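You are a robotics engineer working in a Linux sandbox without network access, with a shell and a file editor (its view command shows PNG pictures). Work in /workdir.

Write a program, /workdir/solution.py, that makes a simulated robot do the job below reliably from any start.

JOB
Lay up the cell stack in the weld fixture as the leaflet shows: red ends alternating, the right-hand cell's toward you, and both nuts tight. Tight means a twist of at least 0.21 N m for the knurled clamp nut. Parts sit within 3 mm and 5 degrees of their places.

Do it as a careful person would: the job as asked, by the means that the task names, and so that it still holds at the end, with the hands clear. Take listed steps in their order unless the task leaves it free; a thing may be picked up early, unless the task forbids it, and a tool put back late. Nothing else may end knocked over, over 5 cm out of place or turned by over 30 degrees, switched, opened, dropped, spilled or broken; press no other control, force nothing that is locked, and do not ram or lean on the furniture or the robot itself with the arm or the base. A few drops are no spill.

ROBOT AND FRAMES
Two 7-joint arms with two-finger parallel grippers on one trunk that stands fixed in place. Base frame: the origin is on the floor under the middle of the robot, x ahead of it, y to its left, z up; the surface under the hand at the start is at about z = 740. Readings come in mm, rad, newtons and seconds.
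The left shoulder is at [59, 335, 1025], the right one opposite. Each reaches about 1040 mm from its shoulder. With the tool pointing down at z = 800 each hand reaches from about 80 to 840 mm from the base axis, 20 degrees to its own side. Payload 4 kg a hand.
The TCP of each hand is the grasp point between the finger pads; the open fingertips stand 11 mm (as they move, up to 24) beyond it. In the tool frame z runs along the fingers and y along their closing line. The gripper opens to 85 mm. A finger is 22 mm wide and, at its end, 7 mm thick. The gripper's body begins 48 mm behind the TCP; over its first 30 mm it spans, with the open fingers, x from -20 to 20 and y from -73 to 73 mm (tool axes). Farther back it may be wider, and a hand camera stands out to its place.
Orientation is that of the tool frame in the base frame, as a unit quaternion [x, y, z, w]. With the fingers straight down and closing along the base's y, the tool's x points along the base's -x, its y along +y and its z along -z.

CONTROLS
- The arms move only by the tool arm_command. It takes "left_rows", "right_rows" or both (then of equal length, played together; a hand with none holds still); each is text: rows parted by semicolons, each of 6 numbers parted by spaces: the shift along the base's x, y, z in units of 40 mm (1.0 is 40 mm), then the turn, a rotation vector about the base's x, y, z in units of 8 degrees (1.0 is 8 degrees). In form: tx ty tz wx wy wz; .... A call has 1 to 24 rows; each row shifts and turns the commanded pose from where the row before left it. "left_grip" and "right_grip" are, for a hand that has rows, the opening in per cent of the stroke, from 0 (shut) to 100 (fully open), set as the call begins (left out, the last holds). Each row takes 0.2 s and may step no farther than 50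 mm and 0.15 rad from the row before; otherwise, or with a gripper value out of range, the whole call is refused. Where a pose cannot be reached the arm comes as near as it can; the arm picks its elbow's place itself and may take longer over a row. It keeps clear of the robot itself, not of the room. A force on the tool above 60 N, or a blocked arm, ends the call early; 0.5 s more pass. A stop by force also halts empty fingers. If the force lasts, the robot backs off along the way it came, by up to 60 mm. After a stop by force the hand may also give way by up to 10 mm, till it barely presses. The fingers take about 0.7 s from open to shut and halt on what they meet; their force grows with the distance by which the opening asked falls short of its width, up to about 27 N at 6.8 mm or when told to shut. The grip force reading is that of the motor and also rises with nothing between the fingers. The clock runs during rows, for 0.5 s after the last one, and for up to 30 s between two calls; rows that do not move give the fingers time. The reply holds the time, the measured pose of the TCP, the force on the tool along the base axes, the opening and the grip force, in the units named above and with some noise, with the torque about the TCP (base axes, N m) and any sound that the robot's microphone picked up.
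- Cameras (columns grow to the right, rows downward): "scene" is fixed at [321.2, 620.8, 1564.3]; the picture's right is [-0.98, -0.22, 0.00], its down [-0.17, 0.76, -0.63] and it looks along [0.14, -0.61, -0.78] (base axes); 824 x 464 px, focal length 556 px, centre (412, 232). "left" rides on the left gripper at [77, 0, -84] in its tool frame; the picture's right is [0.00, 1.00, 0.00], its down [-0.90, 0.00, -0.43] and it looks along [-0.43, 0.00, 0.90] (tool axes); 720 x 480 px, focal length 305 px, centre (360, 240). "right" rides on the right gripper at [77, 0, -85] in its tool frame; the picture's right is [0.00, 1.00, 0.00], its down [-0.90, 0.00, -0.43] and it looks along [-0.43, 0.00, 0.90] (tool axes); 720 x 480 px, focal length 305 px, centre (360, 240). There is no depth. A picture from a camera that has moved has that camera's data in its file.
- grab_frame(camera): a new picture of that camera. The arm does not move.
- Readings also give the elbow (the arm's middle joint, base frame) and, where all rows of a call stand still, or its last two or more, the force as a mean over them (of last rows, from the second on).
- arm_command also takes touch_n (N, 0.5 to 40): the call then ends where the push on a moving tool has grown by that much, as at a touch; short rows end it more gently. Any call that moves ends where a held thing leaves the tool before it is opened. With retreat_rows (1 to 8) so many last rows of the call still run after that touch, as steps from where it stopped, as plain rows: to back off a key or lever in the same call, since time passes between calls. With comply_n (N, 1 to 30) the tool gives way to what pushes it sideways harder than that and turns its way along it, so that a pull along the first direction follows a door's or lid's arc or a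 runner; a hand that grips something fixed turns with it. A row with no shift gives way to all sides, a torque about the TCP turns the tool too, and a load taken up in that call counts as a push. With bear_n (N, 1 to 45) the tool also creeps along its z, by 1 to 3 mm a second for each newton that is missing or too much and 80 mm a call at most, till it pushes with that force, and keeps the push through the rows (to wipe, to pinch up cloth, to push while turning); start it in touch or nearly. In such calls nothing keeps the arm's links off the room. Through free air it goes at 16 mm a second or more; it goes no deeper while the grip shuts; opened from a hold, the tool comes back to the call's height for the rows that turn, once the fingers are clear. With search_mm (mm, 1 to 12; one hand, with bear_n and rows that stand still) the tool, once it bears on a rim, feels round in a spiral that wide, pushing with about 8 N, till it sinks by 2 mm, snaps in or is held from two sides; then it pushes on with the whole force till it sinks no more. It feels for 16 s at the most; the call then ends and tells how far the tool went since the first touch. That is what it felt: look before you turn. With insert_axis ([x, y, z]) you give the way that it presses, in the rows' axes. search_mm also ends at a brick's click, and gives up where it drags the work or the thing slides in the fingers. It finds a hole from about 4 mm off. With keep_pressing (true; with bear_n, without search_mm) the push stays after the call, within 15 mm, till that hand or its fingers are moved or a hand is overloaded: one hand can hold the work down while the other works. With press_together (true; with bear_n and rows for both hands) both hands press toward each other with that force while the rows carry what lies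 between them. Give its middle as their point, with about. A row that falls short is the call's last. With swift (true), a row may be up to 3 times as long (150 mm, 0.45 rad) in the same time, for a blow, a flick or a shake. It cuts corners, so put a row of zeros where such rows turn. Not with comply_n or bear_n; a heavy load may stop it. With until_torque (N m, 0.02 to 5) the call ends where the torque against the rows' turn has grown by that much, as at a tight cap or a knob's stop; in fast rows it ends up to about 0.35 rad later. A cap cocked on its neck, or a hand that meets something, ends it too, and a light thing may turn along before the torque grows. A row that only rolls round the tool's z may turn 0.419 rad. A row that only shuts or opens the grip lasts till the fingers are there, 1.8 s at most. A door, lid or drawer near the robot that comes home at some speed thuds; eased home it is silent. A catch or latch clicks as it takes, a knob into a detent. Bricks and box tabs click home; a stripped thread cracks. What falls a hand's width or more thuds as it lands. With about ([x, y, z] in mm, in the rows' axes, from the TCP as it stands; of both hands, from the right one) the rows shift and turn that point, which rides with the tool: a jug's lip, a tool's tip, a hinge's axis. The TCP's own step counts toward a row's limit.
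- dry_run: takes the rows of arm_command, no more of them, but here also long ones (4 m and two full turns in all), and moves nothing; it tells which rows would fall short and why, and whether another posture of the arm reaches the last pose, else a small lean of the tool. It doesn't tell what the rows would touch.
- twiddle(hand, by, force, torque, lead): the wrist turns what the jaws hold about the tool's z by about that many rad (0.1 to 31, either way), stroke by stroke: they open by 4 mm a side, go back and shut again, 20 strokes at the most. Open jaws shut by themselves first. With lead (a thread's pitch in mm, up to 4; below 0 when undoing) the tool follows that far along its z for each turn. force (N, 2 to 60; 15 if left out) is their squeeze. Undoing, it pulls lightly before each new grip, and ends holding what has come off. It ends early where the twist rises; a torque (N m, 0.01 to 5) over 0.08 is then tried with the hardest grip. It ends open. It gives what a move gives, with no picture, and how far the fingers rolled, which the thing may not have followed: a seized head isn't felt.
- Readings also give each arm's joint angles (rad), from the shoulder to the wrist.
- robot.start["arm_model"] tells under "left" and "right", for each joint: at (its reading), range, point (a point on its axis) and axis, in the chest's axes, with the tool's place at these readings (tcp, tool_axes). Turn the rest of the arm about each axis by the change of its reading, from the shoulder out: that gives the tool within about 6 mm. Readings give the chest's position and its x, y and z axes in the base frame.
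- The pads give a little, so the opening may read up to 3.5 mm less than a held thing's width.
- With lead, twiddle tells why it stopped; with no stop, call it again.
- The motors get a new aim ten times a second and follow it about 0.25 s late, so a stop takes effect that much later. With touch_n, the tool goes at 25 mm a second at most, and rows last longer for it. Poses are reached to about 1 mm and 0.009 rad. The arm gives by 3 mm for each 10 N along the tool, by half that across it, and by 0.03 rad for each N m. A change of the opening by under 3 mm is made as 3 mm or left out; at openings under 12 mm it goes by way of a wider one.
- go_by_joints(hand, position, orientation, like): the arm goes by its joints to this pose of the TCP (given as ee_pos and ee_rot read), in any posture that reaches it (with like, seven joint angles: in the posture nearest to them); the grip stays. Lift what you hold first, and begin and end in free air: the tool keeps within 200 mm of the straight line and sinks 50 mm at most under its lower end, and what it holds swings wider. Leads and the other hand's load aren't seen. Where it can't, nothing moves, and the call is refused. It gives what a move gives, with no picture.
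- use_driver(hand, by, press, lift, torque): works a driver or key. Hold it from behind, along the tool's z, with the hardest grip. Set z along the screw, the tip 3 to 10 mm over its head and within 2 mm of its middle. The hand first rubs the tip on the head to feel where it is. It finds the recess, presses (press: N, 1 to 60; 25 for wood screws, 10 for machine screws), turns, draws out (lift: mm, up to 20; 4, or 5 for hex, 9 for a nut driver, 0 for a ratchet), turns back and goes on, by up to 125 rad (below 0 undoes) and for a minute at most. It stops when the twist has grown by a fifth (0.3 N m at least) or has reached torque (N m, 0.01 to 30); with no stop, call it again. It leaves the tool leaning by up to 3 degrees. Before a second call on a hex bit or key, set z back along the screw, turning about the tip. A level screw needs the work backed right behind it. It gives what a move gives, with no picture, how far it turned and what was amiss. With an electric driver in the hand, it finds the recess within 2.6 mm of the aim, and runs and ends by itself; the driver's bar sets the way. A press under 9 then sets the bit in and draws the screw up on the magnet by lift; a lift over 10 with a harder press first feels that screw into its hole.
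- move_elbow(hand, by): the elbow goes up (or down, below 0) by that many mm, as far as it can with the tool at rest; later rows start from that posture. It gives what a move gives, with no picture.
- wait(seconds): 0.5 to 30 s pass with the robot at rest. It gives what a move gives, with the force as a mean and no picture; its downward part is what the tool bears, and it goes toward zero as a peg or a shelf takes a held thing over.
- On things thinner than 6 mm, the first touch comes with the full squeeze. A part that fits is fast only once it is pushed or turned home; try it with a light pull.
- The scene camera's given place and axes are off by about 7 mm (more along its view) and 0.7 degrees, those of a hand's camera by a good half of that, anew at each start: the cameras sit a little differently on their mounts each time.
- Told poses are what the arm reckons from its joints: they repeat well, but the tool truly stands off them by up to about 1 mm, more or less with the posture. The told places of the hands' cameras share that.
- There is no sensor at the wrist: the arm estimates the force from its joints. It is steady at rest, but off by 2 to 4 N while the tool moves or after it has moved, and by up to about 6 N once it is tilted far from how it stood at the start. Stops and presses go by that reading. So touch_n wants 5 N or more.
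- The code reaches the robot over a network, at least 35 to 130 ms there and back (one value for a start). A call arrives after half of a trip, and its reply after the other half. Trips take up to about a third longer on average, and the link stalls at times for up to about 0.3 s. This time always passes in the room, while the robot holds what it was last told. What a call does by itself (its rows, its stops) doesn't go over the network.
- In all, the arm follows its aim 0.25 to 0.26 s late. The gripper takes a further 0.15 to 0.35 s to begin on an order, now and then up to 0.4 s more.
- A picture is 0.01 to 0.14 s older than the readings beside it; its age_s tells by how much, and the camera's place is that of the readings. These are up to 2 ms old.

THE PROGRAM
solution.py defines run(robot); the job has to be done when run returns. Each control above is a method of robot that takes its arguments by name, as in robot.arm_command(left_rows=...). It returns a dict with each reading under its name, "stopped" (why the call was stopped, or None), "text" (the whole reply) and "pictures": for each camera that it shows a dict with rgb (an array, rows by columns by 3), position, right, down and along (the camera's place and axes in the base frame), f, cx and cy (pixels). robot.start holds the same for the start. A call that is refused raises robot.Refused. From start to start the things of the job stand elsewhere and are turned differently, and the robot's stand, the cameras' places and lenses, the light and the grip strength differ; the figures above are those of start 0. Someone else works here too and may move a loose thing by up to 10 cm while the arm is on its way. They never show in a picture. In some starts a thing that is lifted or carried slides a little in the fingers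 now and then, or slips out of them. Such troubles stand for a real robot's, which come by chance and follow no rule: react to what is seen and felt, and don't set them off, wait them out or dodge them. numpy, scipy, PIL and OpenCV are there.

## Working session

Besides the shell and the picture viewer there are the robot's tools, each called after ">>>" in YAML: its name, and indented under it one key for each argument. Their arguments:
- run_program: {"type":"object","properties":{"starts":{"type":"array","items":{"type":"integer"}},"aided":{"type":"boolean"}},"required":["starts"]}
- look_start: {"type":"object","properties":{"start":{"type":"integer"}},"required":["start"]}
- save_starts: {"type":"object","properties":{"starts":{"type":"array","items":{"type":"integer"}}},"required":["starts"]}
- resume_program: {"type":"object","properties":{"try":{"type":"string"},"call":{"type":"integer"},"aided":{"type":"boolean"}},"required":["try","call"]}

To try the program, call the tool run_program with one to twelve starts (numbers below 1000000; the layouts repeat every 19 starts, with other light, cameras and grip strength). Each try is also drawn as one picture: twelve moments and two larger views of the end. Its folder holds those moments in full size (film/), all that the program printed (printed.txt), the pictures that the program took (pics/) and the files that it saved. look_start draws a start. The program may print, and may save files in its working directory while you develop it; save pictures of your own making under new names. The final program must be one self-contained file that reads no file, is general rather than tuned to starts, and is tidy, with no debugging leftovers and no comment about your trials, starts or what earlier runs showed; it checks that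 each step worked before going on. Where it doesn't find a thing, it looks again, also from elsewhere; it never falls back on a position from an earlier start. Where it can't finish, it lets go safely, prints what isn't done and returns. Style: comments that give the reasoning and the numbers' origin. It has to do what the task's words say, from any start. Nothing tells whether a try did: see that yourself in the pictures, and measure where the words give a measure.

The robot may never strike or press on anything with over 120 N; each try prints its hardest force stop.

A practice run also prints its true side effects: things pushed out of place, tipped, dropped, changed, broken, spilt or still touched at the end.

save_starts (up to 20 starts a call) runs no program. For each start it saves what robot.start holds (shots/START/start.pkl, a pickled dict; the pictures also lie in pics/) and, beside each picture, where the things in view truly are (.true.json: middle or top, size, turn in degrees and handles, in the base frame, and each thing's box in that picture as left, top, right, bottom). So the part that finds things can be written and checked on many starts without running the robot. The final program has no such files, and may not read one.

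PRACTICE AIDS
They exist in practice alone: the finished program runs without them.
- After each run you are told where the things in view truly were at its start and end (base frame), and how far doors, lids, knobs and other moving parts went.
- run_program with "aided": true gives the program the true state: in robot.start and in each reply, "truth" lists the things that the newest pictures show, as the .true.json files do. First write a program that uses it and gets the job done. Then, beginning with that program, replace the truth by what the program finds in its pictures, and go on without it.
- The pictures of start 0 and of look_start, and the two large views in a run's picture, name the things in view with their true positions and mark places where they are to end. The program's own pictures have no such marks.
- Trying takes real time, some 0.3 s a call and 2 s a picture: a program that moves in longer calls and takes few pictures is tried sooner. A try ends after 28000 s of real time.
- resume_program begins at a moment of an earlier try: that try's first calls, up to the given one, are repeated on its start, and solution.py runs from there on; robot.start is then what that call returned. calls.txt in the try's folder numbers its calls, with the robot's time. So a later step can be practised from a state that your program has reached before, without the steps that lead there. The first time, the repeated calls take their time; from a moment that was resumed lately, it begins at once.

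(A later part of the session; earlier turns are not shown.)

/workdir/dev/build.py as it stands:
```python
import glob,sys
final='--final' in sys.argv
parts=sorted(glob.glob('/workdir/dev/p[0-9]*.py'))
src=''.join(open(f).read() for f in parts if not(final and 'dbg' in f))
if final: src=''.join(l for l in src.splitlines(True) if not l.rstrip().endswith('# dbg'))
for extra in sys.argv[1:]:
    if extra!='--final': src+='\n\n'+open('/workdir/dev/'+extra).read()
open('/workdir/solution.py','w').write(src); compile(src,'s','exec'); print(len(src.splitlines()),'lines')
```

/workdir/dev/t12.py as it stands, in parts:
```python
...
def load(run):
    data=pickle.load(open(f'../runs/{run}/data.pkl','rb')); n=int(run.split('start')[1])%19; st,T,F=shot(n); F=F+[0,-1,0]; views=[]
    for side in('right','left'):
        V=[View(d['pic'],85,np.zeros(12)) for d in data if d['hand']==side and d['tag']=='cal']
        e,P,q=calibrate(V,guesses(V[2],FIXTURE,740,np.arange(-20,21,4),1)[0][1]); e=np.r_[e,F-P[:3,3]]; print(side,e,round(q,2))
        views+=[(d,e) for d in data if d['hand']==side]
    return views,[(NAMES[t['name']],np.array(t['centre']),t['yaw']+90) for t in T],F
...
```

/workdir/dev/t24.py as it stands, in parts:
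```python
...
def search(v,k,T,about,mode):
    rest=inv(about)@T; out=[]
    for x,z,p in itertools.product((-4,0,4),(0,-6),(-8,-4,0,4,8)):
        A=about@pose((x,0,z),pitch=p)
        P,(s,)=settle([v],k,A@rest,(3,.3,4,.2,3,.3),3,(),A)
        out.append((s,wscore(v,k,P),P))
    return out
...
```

```bash
cd /workdir/dev; cat > t25.py <<'E'
import pickle,sys,re,numpy as np
from scipy.spatial.transform import Rotation as R
T=pickle.load(open(f'/workdir/runs/{sys.argv[1]}/tape.pkl','rb')); s=sys.argv[2]
for i in range(int(sys.argv[3]),int(sys.argv[4])+1):
    n,k,r=T[i]
    if isinstance(r,str) or s+'_ee_pos' not in r: continue
    M=R.from_quat(r[s+'_ee_rot']).as_matrix(); m=re.search('joints allow.*',r['text'])
    print(i,n[:7],r['t'],r[s+'_ee_pos'],'yaw %.0f'%np.degrees(np.arctan2(-M[0,1],M[1,1])),r[s+'_joint angles'],'w',r[s+'_width'],r[s+'_wrist_force'],r[s+'_ft_torque'],r['stopped'] or '',m and m.group(0)[-40:])
E
python3 t25.py 016_start0 right 60 96; python3 t25.py 016_start0 left 44 58; python3 -c "
import pickle;s=pickle.load(open('/workdir/shots/0/start.pkl','rb'))
for k in ('left','right'): print([j['range'] for j in s['arm_model'][k]['joints']] if 'joints' in s['arm_model'][k] else s['arm_model'][k])"
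```

```text
61 arm_com 750.1 [424.2, -56.9, 900.1] yaw -150 [0.351, 0.541, -0.428, 1.689, 0.257, 0.965, -0.346] w 85.1 [-0.2, -1.0, 0.8] [0.19, -0.01, 0.0]  n about the tool's z of: [4.014, -4.189]
63 arm_com 751.2 [424.2, -56.9, 902.5] yaw -150 [0.347, 0.536, -0.431, 1.689, 0.255, 0.969, -0.344] w 85.1 [-1.1, -1.3, -0.1] [0.24, -0.18, -0.03]  n about the tool's z of: [4.014, -4.189]
64 arm_com 752.7 [446.0, -44.2, 902.1] yaw -150 [0.372, 0.586, -0.414, 1.599, 0.269, 1.012, -0.347] w 44.4 [-2.0, 0.1, -0.8] [-0.11, -0.33, -0.03]  rn about the tool's z of: [3.84, -4.014]
65 arm_com 754.4 [446.5, -44.2, 787.8] yaw -150 [0.424, 0.761, -0.332, 1.712, 0.347, 0.726, -0.414] w 44.4 [-0.3, 0.4, 2.8] [0.08, -0.15, 0.03]  rn about the tool's z of: [3.84, -4.189]
67 arm_com 755.5 [446.0, -43.3, 785.3] yaw -150 [0.419, 0.764, -0.333, 1.717, 0.346, 0.712, -0.41] w 44.4 [0.0, -0.3, 0.9] [0.11, -0.08, 0.02]  rn about the tool's z of: [3.84, -4.189]
68 arm_com 757.4 [446.3, -44.0, 767.8] yaw -150 [0.428, 0.796, -0.318, 1.728, 0.358, 0.672, -0.419] w 44.4 [0.2, 1.5, 0.9] [-0.32, 0.02, 0.04]  rn about the tool's z of: [3.84, -4.189]
69 arm_com 759.2 [446.4, -44.1, 767.8] yaw -150 [0.428, 0.796, -0.318, 1.728, 0.358, 0.672, -0.419] w 29.2 [0.4, 0.9, 0.9] [-0.25, 0.0, 0.0]  rn about the tool's z of: [3.84, -4.189]
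70 arm_com 760.8 [446.6, -43.8, 798.7] yaw -150 [0.414, 0.74, -0.342, 1.71, 0.332, 0.744, -0.398] w 29.2 [-0.5, 0.7, -2.2] [-0.07, 0.06, -0.04]  rn about the tool's z of: [3.84, -4.189]
71 arm_com 762.5 [446.5, -43.8, 917.5] yaw -150 [0.372, 0.562, -0.405, 1.58, 0.239, 1.045, -0.321] w 29.2 [-0.6, -0.1, -1.7] [0.09, -0.18, 0.03]  rn about the tool's z of: [3.84, -4.014]
72 arm_com 765.0 [596.9, -211.7, 917.3] yaw -150 [0.002, 0.709, -0.387, 1.306, 0.262, 1.175, 0.113] w 29.2 [-1.0, 1.2, -0.5] [-0.25, -0.1, 0.06]  n about the tool's z of: [4.014, -3.491]
73 arm_com 766.0 [597.0, -211.6, 915.8] yaw -150 [0.002, 0.71, -0.387, 1.307, 0.264, 1.171, 0.113] w 29.2 [-0.6, 1.4, -0.9] [-0.31, 0.08, 0.18]  n about the tool's z of: [4.014, -3.491]
75 arm_com 767.1 [596.9, -211.8, 907.2] yaw -150 [0.002, 0.719, -0.386, 1.323, 0.267, 1.148, 0.119] w 29.2 [-0.1, 0.1, 1.0] [0.01, 0.0, 0.23]  n about the tool's z of: [4.014, -3.491]
77 arm_com 768.2 [596.6, -211.3, 903.0] yaw -150 [0.012, 0.723, -0.377, 1.328, 0.274, 1.138, 0.101] w 29.2 [-0.9, -0.6, 0.8] [0.12, -0.16, 0.23]  n about the tool's z of: [4.014, -3.491]
79 arm_com 769.4 [596.9, -211.1, 897.6] yaw -150 [0.012, 0.73, -0.375, 1.335, 0.276, 1.126, 0.099] w 29.2 [-0.5, 0.0, 0.2] [-0.15, -0.02, 0.19]  n about the tool's z of: [4.014, -3.491]
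80 arm_com 770.5 [597.0, -211.0, 893.3] yaw -150 [0.014, 0.733, -0.374, 1.34, 0.278, 1.115, 0.098] w 29.2 [-0.5, 0.7, 0.9] [-0.21, 0.06, 0.17]  n about the tool's z of: [4.014, -3.491]
81 twiddle 834.9 [596.9, -210.9, 890.1] yaw -1 [0.618, 0.78, 0.744, 1.381, -0.534, 1.176, -2.972] w 44.4 [0.1, 0.4, -0.4] [-0.1, -0.05, 0.0]  None
82 twiddle 894.4 [596.5, -210.6, 887.4] yaw -1 [0.637, 0.794, 0.775, 1.382, -0.553, 1.183, -2.967] w 44.4 [-0.7, 0.7, -0.8] [-0.24, -0.09, -0.04]  None
83 twiddle 963.8 [596.9, -210.7, 884.0] yaw 44 [0.548, 0.761, 0.597, 1.372, -0.422, 1.141, -2.288] w 44.4 [-1.5, 0.5, 0.5] [-0.24, -0.26, 0.01] the twist at the wrist rose to the torque asked for None
84 arm_com 964.8 [596.9, -210.6, 884.0] yaw 44 [0.548, 0.761, 0.597, 1.372, -0.422, 1.141, -2.288] w 38.5 [-1.5, 0.5, 0.5] [-0.25, -0.26, 0.0]  n about the tool's z of: [1.047, -6.283]
85 arm_com 966.3 [596.9, -210.4, 905.6] yaw 44 [0.552, 0.737, 0.607, 1.342, -0.408, 1.192, -2.3] w 38.5 [-1.2, -0.5, -2.3] [0.02, -0.18, -0.19]  n about the tool's z of: [1.047, -6.283]
86 arm_com 967.2 [596.5, -210.5, 914.6] yaw 44 [0.553, 0.728, 0.611, 1.33, -0.401, 1.211, -2.304] w 38.5 [-0.3, -0.7, -2.8] [0.01, -0.18, -0.17]  n about the tool's z of: [1.047, -6.283]
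87 arm_com 968.6 [621.4, -188.1, 970.1] yaw 44 [0.531, 0.745, 0.611, 1.094, -0.401, 1.415, -2.37] w 84.7 [-1.7, 0.7, -1.8] [-0.27, -0.22, -0.15]  n about the tool's z of: [0.873, -6.109]
90 arm_com 974.8 [544.0, -39.7, 939.7] yaw -166 [0.529, 0.689, -0.021, 1.204, 0.017, 1.251, -0.311] w 85.1 [0.6, -1.7, -1.3] [0.25, -0.13, -0.02]  rn about the tool's z of: [3.316, -3.84]
91 arm_com 980.1 [464.9, 112.1, 908.3] yaw -13 [0.553, 0.881, -0.632, 1.087, 0.496, 1.309, 1.796] w 84.7 [-0.4, -0.7, -0.5] [0.17, -0.24, -0.12]  n about the tool's z of: [5.585, -1.396]
92 arm_com 982.1 [443.3, 153.3, 899.6] yaw 28 [0.599, 0.967, -0.766, 1.005, 0.62, 1.368, 2.402] w 84.7 [-0.2, -2.2, -1.3] [0.3, -0.14, -0.01]  n about the tool's z of: [6.109, -0.698]
94 arm_com 983.2 [443.5, 152.8, 902.5] yaw 28 [0.599, 0.963, -0.766, 1.004, 0.618, 1.372, 2.4] w 85.1 [-0.7, -1.2, -1.0] [0.0, -0.25, -0.09]  n about the tool's z of: [6.109, -0.698]
95 arm_com 984.2 [417.8, 138.5, 902.6] yaw 29 [0.576, 0.906, -0.777, 1.141, 0.609, 1.312, 2.349] w 30.3 [-0.2, 0.2, -0.9] [0.06, 0.07, -0.04]  n about the tool's z of: [6.283, -0.873]
96 arm_com 985.9 [417.5, 139.3, 791.9] yaw 29 [0.585, 1.037, -0.712, 1.253, 0.686, 1.091, 2.286] w 30.3 [-1.6, 0.4, 1.0] [-0.06, -0.27, 0.14]  n about the tool's z of: [6.283, -0.873]
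44 arm_com 521.5 [597.7, -19.5, 903.8] yaw 120 [0.408, 0.965, -0.478, 0.855, 0.4, 1.393, 0.278] w 30.0 [-0.2, -0.4, -0.9] [0.04, 0.06, 0.03]  n about the tool's z of: [2.967, -3.665]
46 arm_com 522.6 [596.7, -19.9, 899.9] yaw 120 [0.407, 0.967, -0.48, 0.867, 0.401, 1.381, 0.274] w 30.0 [-0.6, 0.3, 0.5] [-0.07, -0.03, 0.06]  n about the tool's z of: [2.967, -3.665]
48 arm_com 523.8 [596.8, -18.7, 896.6] yaw 119 [0.401, 0.974, -0.483, 0.864, 0.398, 1.384, 0.288] w 30.0 [-0.2, 0.0, 0.9] [0.03, 0.02, 0.06]  n about the tool's z of: [2.967, -3.665]
49 arm_com 524.9 [596.7, -18.9, 892.7] yaw 119 [0.401, 0.977, -0.482, 0.869, 0.4, 1.375, 0.286] w 30.0 [-0.8, -0.4, -2.4] [0.05, -0.1, 0.02]  n about the tool's z of: [2.967, -3.665]
50 twiddle 589.2 [597.4, -19.3, 890.8] yaw -30 [0.346, 1.016, -0.674, 0.871, 0.571, 1.405, 2.824] w 45.1 [-0.4, 1.0, -1.8] [-0.13, 0.03, -0.02]  None
51 twiddle 649.6 [597.1, -19.0, 889.7] yaw -30 [0.337, 1.005, -0.665, 0.897, 0.559, 1.375, 2.815] w 45.1 [-1.4, 1.7, 0.0] [-0.2, -0.13, -0.04]  None
52 twiddle 710.0 [597.6, -18.9, 887.7] yaw -30 [0.337, 1.014, -0.667, 0.883, 0.555, 1.388, 2.822] w 45.1 [-1.3, -0.5, -1.5] [0.09, -0.14, 0.01]  None
53 twiddle 735.9 [597.2, -18.4, 887.8] yaw 101 [0.485, 0.935, -0.216, 0.906, 0.169, 1.311, 0.73] w 45.1 [-2.4, -0.5, -1.9] [0.09, -0.24, -0.07] the twist at the wrist rose to the torque asked for None
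54 arm_com 737.0 [597.2, -18.4, 887.8] yaw 101 [0.485, 0.935, -0.216, 0.906, 0.169, 1.311, 0.73] w 38.5 [-2.4, -0.4, -1.8] [0.08, -0.22, -0.08]  n about the tool's z of: [2.618, -4.189]
55 arm_com 738.6 [597.1, -18.0, 909.7] yaw 101 [0.487, 0.918, -0.218, 0.869, 0.166, 1.363, 0.735] w 38.5 [0.0, 0.4, -1.7] [-0.06, 0.07, -0.27]  n about the tool's z of: [2.618, -4.189]
56 arm_com 739.5 [597.3, -18.1, 914.7] yaw 101 [0.487, 0.916, -0.218, 0.859, 0.164, 1.375, 0.735] w 38.5 [-0.7, -0.4, -1.1] [0.11, 0.02, -0.17]  n about the tool's z of: [2.618, -4.189]
57 arm_com 741.4 [590.2, 14.2, 970.9] yaw 101 [0.449, 0.824, -0.223, 0.862, 0.161, 1.47, 0.77] w 84.7 [-1.5, 1.0, -0.7] [-0.15, -0.23, -0.09]  n about the tool's z of: [2.443, -4.189]
{'at': [-0.26407, 0.44698, -0.80076, 1.38457, 0.31887, 1.44094, 2.61485], 'range': [[-3.05433, 3.05433], [-2.19911, 2.19911], [-3.05433, 3.05433], [0.03491, 2.53073], [-3.05433, 3.05433], [-2.04204, 2.04204], [-3.05433, 3.05433]], 'point': [[60.0, 330.0, -128.4], [58.6, 335.2, 0.0], [144.7, 365.1, 189.7], [229.7, 383.4, 381.4], [405.5, 274.1, 356.5], [496.1, 221.0, 342.9], [496.2, 220.9, 175.4]], 'axis': [[0.0, 0.0, -1.0], [-0.261, 0.9653, 0.0], [0.4173, 0.1128, 0.9018], [0.4432, 0.841, -0.3103], [0.8569, -0.4991, -0.1288], [0.5034, 0.8641, 0.0006], [0.0008, 0.0002, -1.0]], 'slides': [False, False, False, False, False, False, False], 'tcp': [496.3, 220.9, 33.4], 'tool_axes': [[-1.0, 0.0008, -0.0008], [0.0008, 1.0, 0.0002], [0.0008, 0.0002, -1.0]]}
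{'at': [-0.21031, 0.49026, -0.79849, 1.37951, 0.34889, 1.41529, 2.5604], 'range': [[-3.05433, 3.05433], [-2.19911, 2.19911], [-3.05433, 3.05433], [0.03491, 2.53073], [-3.05433, 3.05433], [-2.04204, 2.04204], [-3.05433, 3.05433]], 'point': [[60.0, -330.0, -128.4], [58.9, -335.3, 0.0], [154.4, -362.2, 185.6], [248.3, -377.7, 373.3], [417.3, -259.3, 343.2], [504.7, -201.7, 326.8], [504.6, -201.6, 159.3]], 'axis': [[0.0, 0.0, 1.0], [0.2087, 0.978, 0.0], [-0.4605, 0.0983, -0.8822], [-0.4723, 0.8144, 0.3373], [-0.8254, -0.5429, 0.1549], [-0.5496, 0.8355, -0.0004], [-0.0001, 0.0004, 1.0]], 'slides': [False, False, False, False, False, False, False], 'tcp': [504.6, -201.6, 17.3], 'tool_axes': [[-1.0, -0.0006, -0.0001], [-0.0006, 1.0, -0.0004], [0.0001, -0.0004, -1.0]]}
```

```bash
cd /workdir/dev; cat > e5.py <<'E'
def run(robot):
    def nut():
        r = robot.grab_frame(camera='right')
        return [t for t in r['truth']['things'] if 'nut' in t['name']] if isinstance(r['truth'], dict) else [t for t in r['truth'] if 'nut' in str(t)]
    def say(r): print(r['t'], r['right_ee_pos'], r['right_joint angles'][6], r.get('fingers rolled'), r.get('strokes'), r['stopped'], r['right_ft_torque'], r['right_wrist_force'], [l for l in r['text'].splitlines() if not l.startswith(('left', 'right', 'chest', 't:'))])
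    print(nut())
    for i in range(8):
        r = robot.twiddle(hand='right', by=12.57, force=20, torque=0.3, lead=1.75); say(r); print(nut())
        if r['stopped']: break
    for tq in (0.3, 0.45, 0.6, 0.8, 1.2):
        r = robot.twiddle(hand='right', by=2, force=20, torque=tq, lead=1.75); print('torque', tq); say(r); print(nut())
E
python3 build.py e5.py
```

```text
1468 lines
```

>>> resume_program:
  try: "016_start0"
  call: 370
  aided: true

```text
start 0: the program ran to its end; ended at 1067 s after 19 calls; force stops 0; side effects: none; picture: runs/017_start0/film.png
truly, at the start (base frame, mm): prismatic cell middle [632.0, 242.0, 793.0], turned -90.0 degrees; prismatic cell middle [632.0, 184.0, 793.0], turned -90.0 degrees; prismatic cell middle [632.0, 126.0, 793.0], turned -90.0 degrees; prismatic cell middle [632.0, 68.0, 793.0], turned -90.0 degrees; pressure plate middle [642.0, -295.0, 788.0], turned -90.0 degrees; pressure plate middle [642.0, -455.0, 788.0], turned -90.0 degrees; insulating separator middle [642.0, -334.0, 786.0], turned -90.0 degrees; insulating separator middle [642.0, -376.0, 786.0], turned -90.0 degrees; insulating separator middle [642.0, -414.0, 786.0], turned -90.0 degrees; busbar carrier middle [460.0, -378.0, 753.0], turned -84.0 degrees; bridge busbar middle [610.0, 348.0, 750.0], turned 39.0 degrees; bridge busbar middle [417.0, 140.0, 750.0], turned -61.0 degrees; bridge busbar middle [411.0, 274.0, 750.0], turned -160.0 degrees; black pole lug middle [503.0, 74.0, 751.0], turned 20.0 degrees; red pole lug middle [395.0, 17.0, 751.0], turned -57.0 degrees; knurled clamp nut middle [446.0, -43.0, 748.0], turned -20.0 degrees
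truly, at the end (base frame, mm): prismatic cell middle [596.0, -70.0, 801.0], turned -90.0 degrees; prismatic cell middle [597.0, -100.0, 801.0], turned 90.0 degrees; prismatic cell middle [598.0, -131.0, 801.0], turned -90.0 degrees; prismatic cell middle [598.0, -161.0, 801.0], turned 90.0 degrees; pressure plate middle [596.0, -51.0, 796.0], turned 90.0 degrees; pressure plate middle [597.0, -178.0, 796.0], turned 90.0 degrees; insulating separator middle [598.0, -85.0, 794.0], turned 90.0 degrees; insulating separator middle [598.0, -115.0, 794.0], turned 90.0 degrees; insulating separator middle [597.0, -146.0, 794.0], turned 90.0 degrees; busbar carrier middle [597.0, -115.0, 858.0], turned -90.0 degrees; bridge busbar middle [610.0, 348.0, 750.0], turned 39.0 degrees; bridge busbar middle [411.0, 274.0, 750.0], turned -160.0 degrees; black pole lug middle [503.0, 74.0, 751.0], turned 20.0 degrees; knurled clamp nut middle [597.0, -211.0, 862.0], turned 138.0 degrees; knurled clamp nut middle [597.0, -19.0, 862.0], turned -123.0 degrees; leaflet middle [883.0, -91.0, 873.0], turned -90.0 degrees
210.8, 887.0] -2.512 12.566 5 None [-0.08, -0.08, 0.05] [-0.2, -0.3, -0.1] ['fingers rolled: 12.566', 'strokes: 5']
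[{'name': 'knurled clamp nut', 'centre': [597.0, -211.0, 865.0], 'size': [30.0, 30.0, 16.0], 'yaw': -16.0, 'tilt': 0, 'foot_top_z': [857.0, 873.0]}]
939.5 [596.3, -211.0, 884.1] -2.519 12.566 5 None [0.1, 0.32, -0.21] [0.1, -0.4, -0.9] ['fingers rolled: 12.566', 'strokes: 5']
[{'name': 'knurled clamp nut', 'centre': [597.0, -211.0, 863.0], 'size': [30.0, 30.0, 16.0], 'yaw': -17.0, 'tilt': 0, 'foot_top_z': [855.0, 871.0]}]
968.7 [596.3, -211.4, 883.9] -2.238 2.443 3 it turns too hard, or the strokes slip, at about 0.28 N m [0.14, 0.01, -0.03] [-0.3, -0.3, -1.3] ['fingers rolled: 2.443', 'strokes: 3', 'stopped: it turns too hard, or the strokes slip, at about 0.28 N m']
[{'name': 'knurled clamp nut', 'centre': [597.0, -211.0, 862.0], 'size': [30.0, 30.0, 16.0], 'yaw': 152.0, 'tilt': 0, 'foot_top_z': [854.0, 870.0]}]
torque 0.3
980.3 [596.3, -211.4, 884.0] -2.292 0.035 2 the twist at the wrist rose to the torque asked for [-0.08, -0.12, -0.1] [-0.7, -0.2, -1.5] ['fingers rolled: 0.035', 'strokes: 2', 'stopped: the twist at the wrist rose to the torque asked for']
[{'name': 'knurled clamp nut', 'centre': [597.0, -211.0, 862.0], 'size': [30.0, 30.0, 16.0], 'yaw': 147.0, 'tilt': 0, 'foot_top_z': [854.0, 870.0]}]
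torque 0.45
1005.0 [596.6, -211.3, 884.4] -2.176 2.007 3 None [-0.12, 0.02, 0.12] [-0.3, -0.3, -1.0] ['fingers rolled: 2.007', 'strokes: 3']
[{'name': 'knurled clamp nut', 'centre': [597.0, -211.0, 862.0], 'size': [30.0, 30.0, 16.0], 'yaw': 140.0, 'tilt': 0, 'foot_top_z': [854.0, 870.0]}]
torque 0.6
1029.6 [596.8, -211.4, 884.8] -2.065 2.007 3 None [0.02, 0.11, -0.02] [-0.1, 0.5, -0.4] ['fingers rolled: 2.007', 'strokes: 3']
[{'name': 'knurled clamp nut', 'centre': [597.0, -211.0, 862.0], 'size': [30.0, 30.0, 16.0], 'yaw': 139.0, 'tilt': 0, 'foot_top_z': [854.0, 870.0]}]
torque 0.8
1044.8 [597.3, -211.2, 885.1] -2.875 2.007 2 None [-0.28, 0.06, -0.04] [-0.4, 0.8, -1.1] ['fingers rolled: 2.007', 'strokes: 2']
[{'name': 'knurled clamp nut', 'centre': [597.0, -211.0, 862.0], 'size': [30.0, 30.0, 16.0], 'yaw': 138.0, 'tilt': 0, 'foot_top_z': [854.0, 870.0]}]
torque 1.2
1066.7 [597.3, -210.6, 885.7] -2.782 2.007 2 None [-0.02, -0.16, -0.09] [-0.7, -0.7, -0.3] ['fingers rolled: 2.007', 'strokes: 2']
[{'name': 'knurled clamp nut', 'centre': [597.0, -211.0, 862.0], 'size': [30.0, 30.0, 16.0], 'yaw': 138.0, 'tilt': 0, 'foot_top_z': [854.0, 870.0]}]
```

```bash
cd /workdir; cat runs/017_start0/printed.txt | cut -c1-500
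```

```text
[{'name': 'knurled clamp nut', 'centre': [597.0, -211.0, 873.0], 'size': [30.0, 30.0, 16.0], 'yaw': -19.0, 'tilt': 1, 'foot_top_z': [865.0, 882.0]}]
820.0 [596.6, -210.8, 890.1] -2.519 12.566 5 None [-0.11, -0.12, -0.14] [-0.7, 0.5, -1.2] ['fingers rolled: 12.566', 'strokes: 5']
[{'name': 'knurled clamp nut', 'centre': [597.0, -211.0, 868.0], 'size': [30.0, 30.0, 16.0], 'yaw': -15.0, 'tilt': 0, 'foot_top_z': [860.0, 876.0]}]
880.3 [596.3, -210.8, 887.0] -2.512 12.566 5 None [-0.08, -0.08, 0.05] [-0.2, -0.3, -0.1] ['fingers rolled: 12.566', 'strokes: 5']
[{'name': 'knurled clamp nut', 'centre': [597.0, -211.0, 865.0], 'size': [30.0, 30.0, 16.0], 'yaw': -16.0, 'tilt': 0, 'foot_top_z': [857.0, 873.0]}]
939.5 [596.3, -211.0, 884.1] -2.519 12.566 5 None [0.1, 0.32, -0.21] [0.1, -0.4, -0.9] ['fingers rolled: 12.566', 'strokes: 5']
[{'name': 'knurled clamp nut', 'centre': [597.0, -211.0, 863.0], 'size': [30.0, 30.0, 16.0], 'yaw': -17.0, 'tilt': 0, 'foot_top_z': [855.0, 871.0]}]
968.7 [596.3, -211.4, 883.9] -2.238 2.443 3 it turns too hard, or the strokes slip, at about 0.28 N m [0.14, 0.01, -0.03] [-0.3, -0.3, -1.3] ['fingers rolled: 2.443', 'strokes: 3', 'stopped: it turns too hard, or the strokes slip, at about 0.28 N m']
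[{'name': 'knurled clamp nut', 'centre': [597.0, -211.0, 862.0], 'size': [30.0, 30.0, 16.0], 'yaw': 152.0, 'tilt': 0, 'foot_top_z': [854.0, 870.0]}]
torque 0.3
980.3 [596.3, -211.4, 884.0] -2.292 0.035 2 the twist at the wrist rose to the torque asked for [-0.08, -0.12, -0.1] [-0.7, -0.2, -1.5] ['fingers rolled: 0.035', 'strokes: 2', 'stopped: the twist at the wrist rose to the torque asked for']
[{'name': 'knurled clamp nut', 'centre': [597.0, -211.0, 862.0], 'size': [30.0, 30.0, 16.0], 'yaw': 147.0, 'tilt': 0, 'foot_top_z': [854.0, 870.0]}]
torque 0.45
1005.0 [596.6, -211.3, 884.4] -2.176 2.007 3 None [-0.12, 0.02, 0.12] [-0.3, -0.3, -1.0] ['fingers rolled: 2.007', 'strokes: 3']
[{'name': 'knurled clamp nut', 'centre': [597.0, -211.0, 862.0], 'size': [30.0, 30.0, 16.0], 'yaw': 140.0, 'tilt': 0, 'foot_top_z': [854.0, 870.0]}]
torque 0.6
1029.6 [596.8, -211.4, 884.8] -2.065 2.007 3 None [0.02, 0.11, -0.02] [-0.1, 0.5, -0.4] ['fingers rolled: 2.007', 'strokes: 3']
[{'name': 'knurled clamp nut', 'centre': [597.0, -211.0, 862.0], 'size': [30.0, 30.0, 16.0], 'yaw': 139.0, 'tilt': 0, 'foot_top_z': [854.0, 870.0]}]
torque 0.8
1044.8 [597.3, -211.2, 885.1] -2.875 2.007 2 None [-0.28, 0.06, -0.04] [-0.4, 0.8, -1.1] ['fingers rolled: 2.007', 'strokes: 2']
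[{'name': 'knurled clamp nut', 'centre': [597.0, -211.0, 862.0], 'size': [30.0, 30.0, 16.0], 'yaw': 138.0, 'tilt': 0, 'foot_top_z': [854.0, 870.0]}]
torque 1.2
1066.7 [597.3, -210.6, 885.7] -2.782 2.007 2 None [-0.02, -0.16, -0.09] [-0.7, -0.7, -0.3] ['fingers rolled: 2.007', 'strokes: 2']
[{'name': 'knurled clamp nut', 'centre': [597.0, -211.0, 862.0], 'size': [30.0, 30.0, 16.0], 'yaw': 138.0, 'tilt': 0, 'foot_top_z': [854.0, 870.0]}]
```

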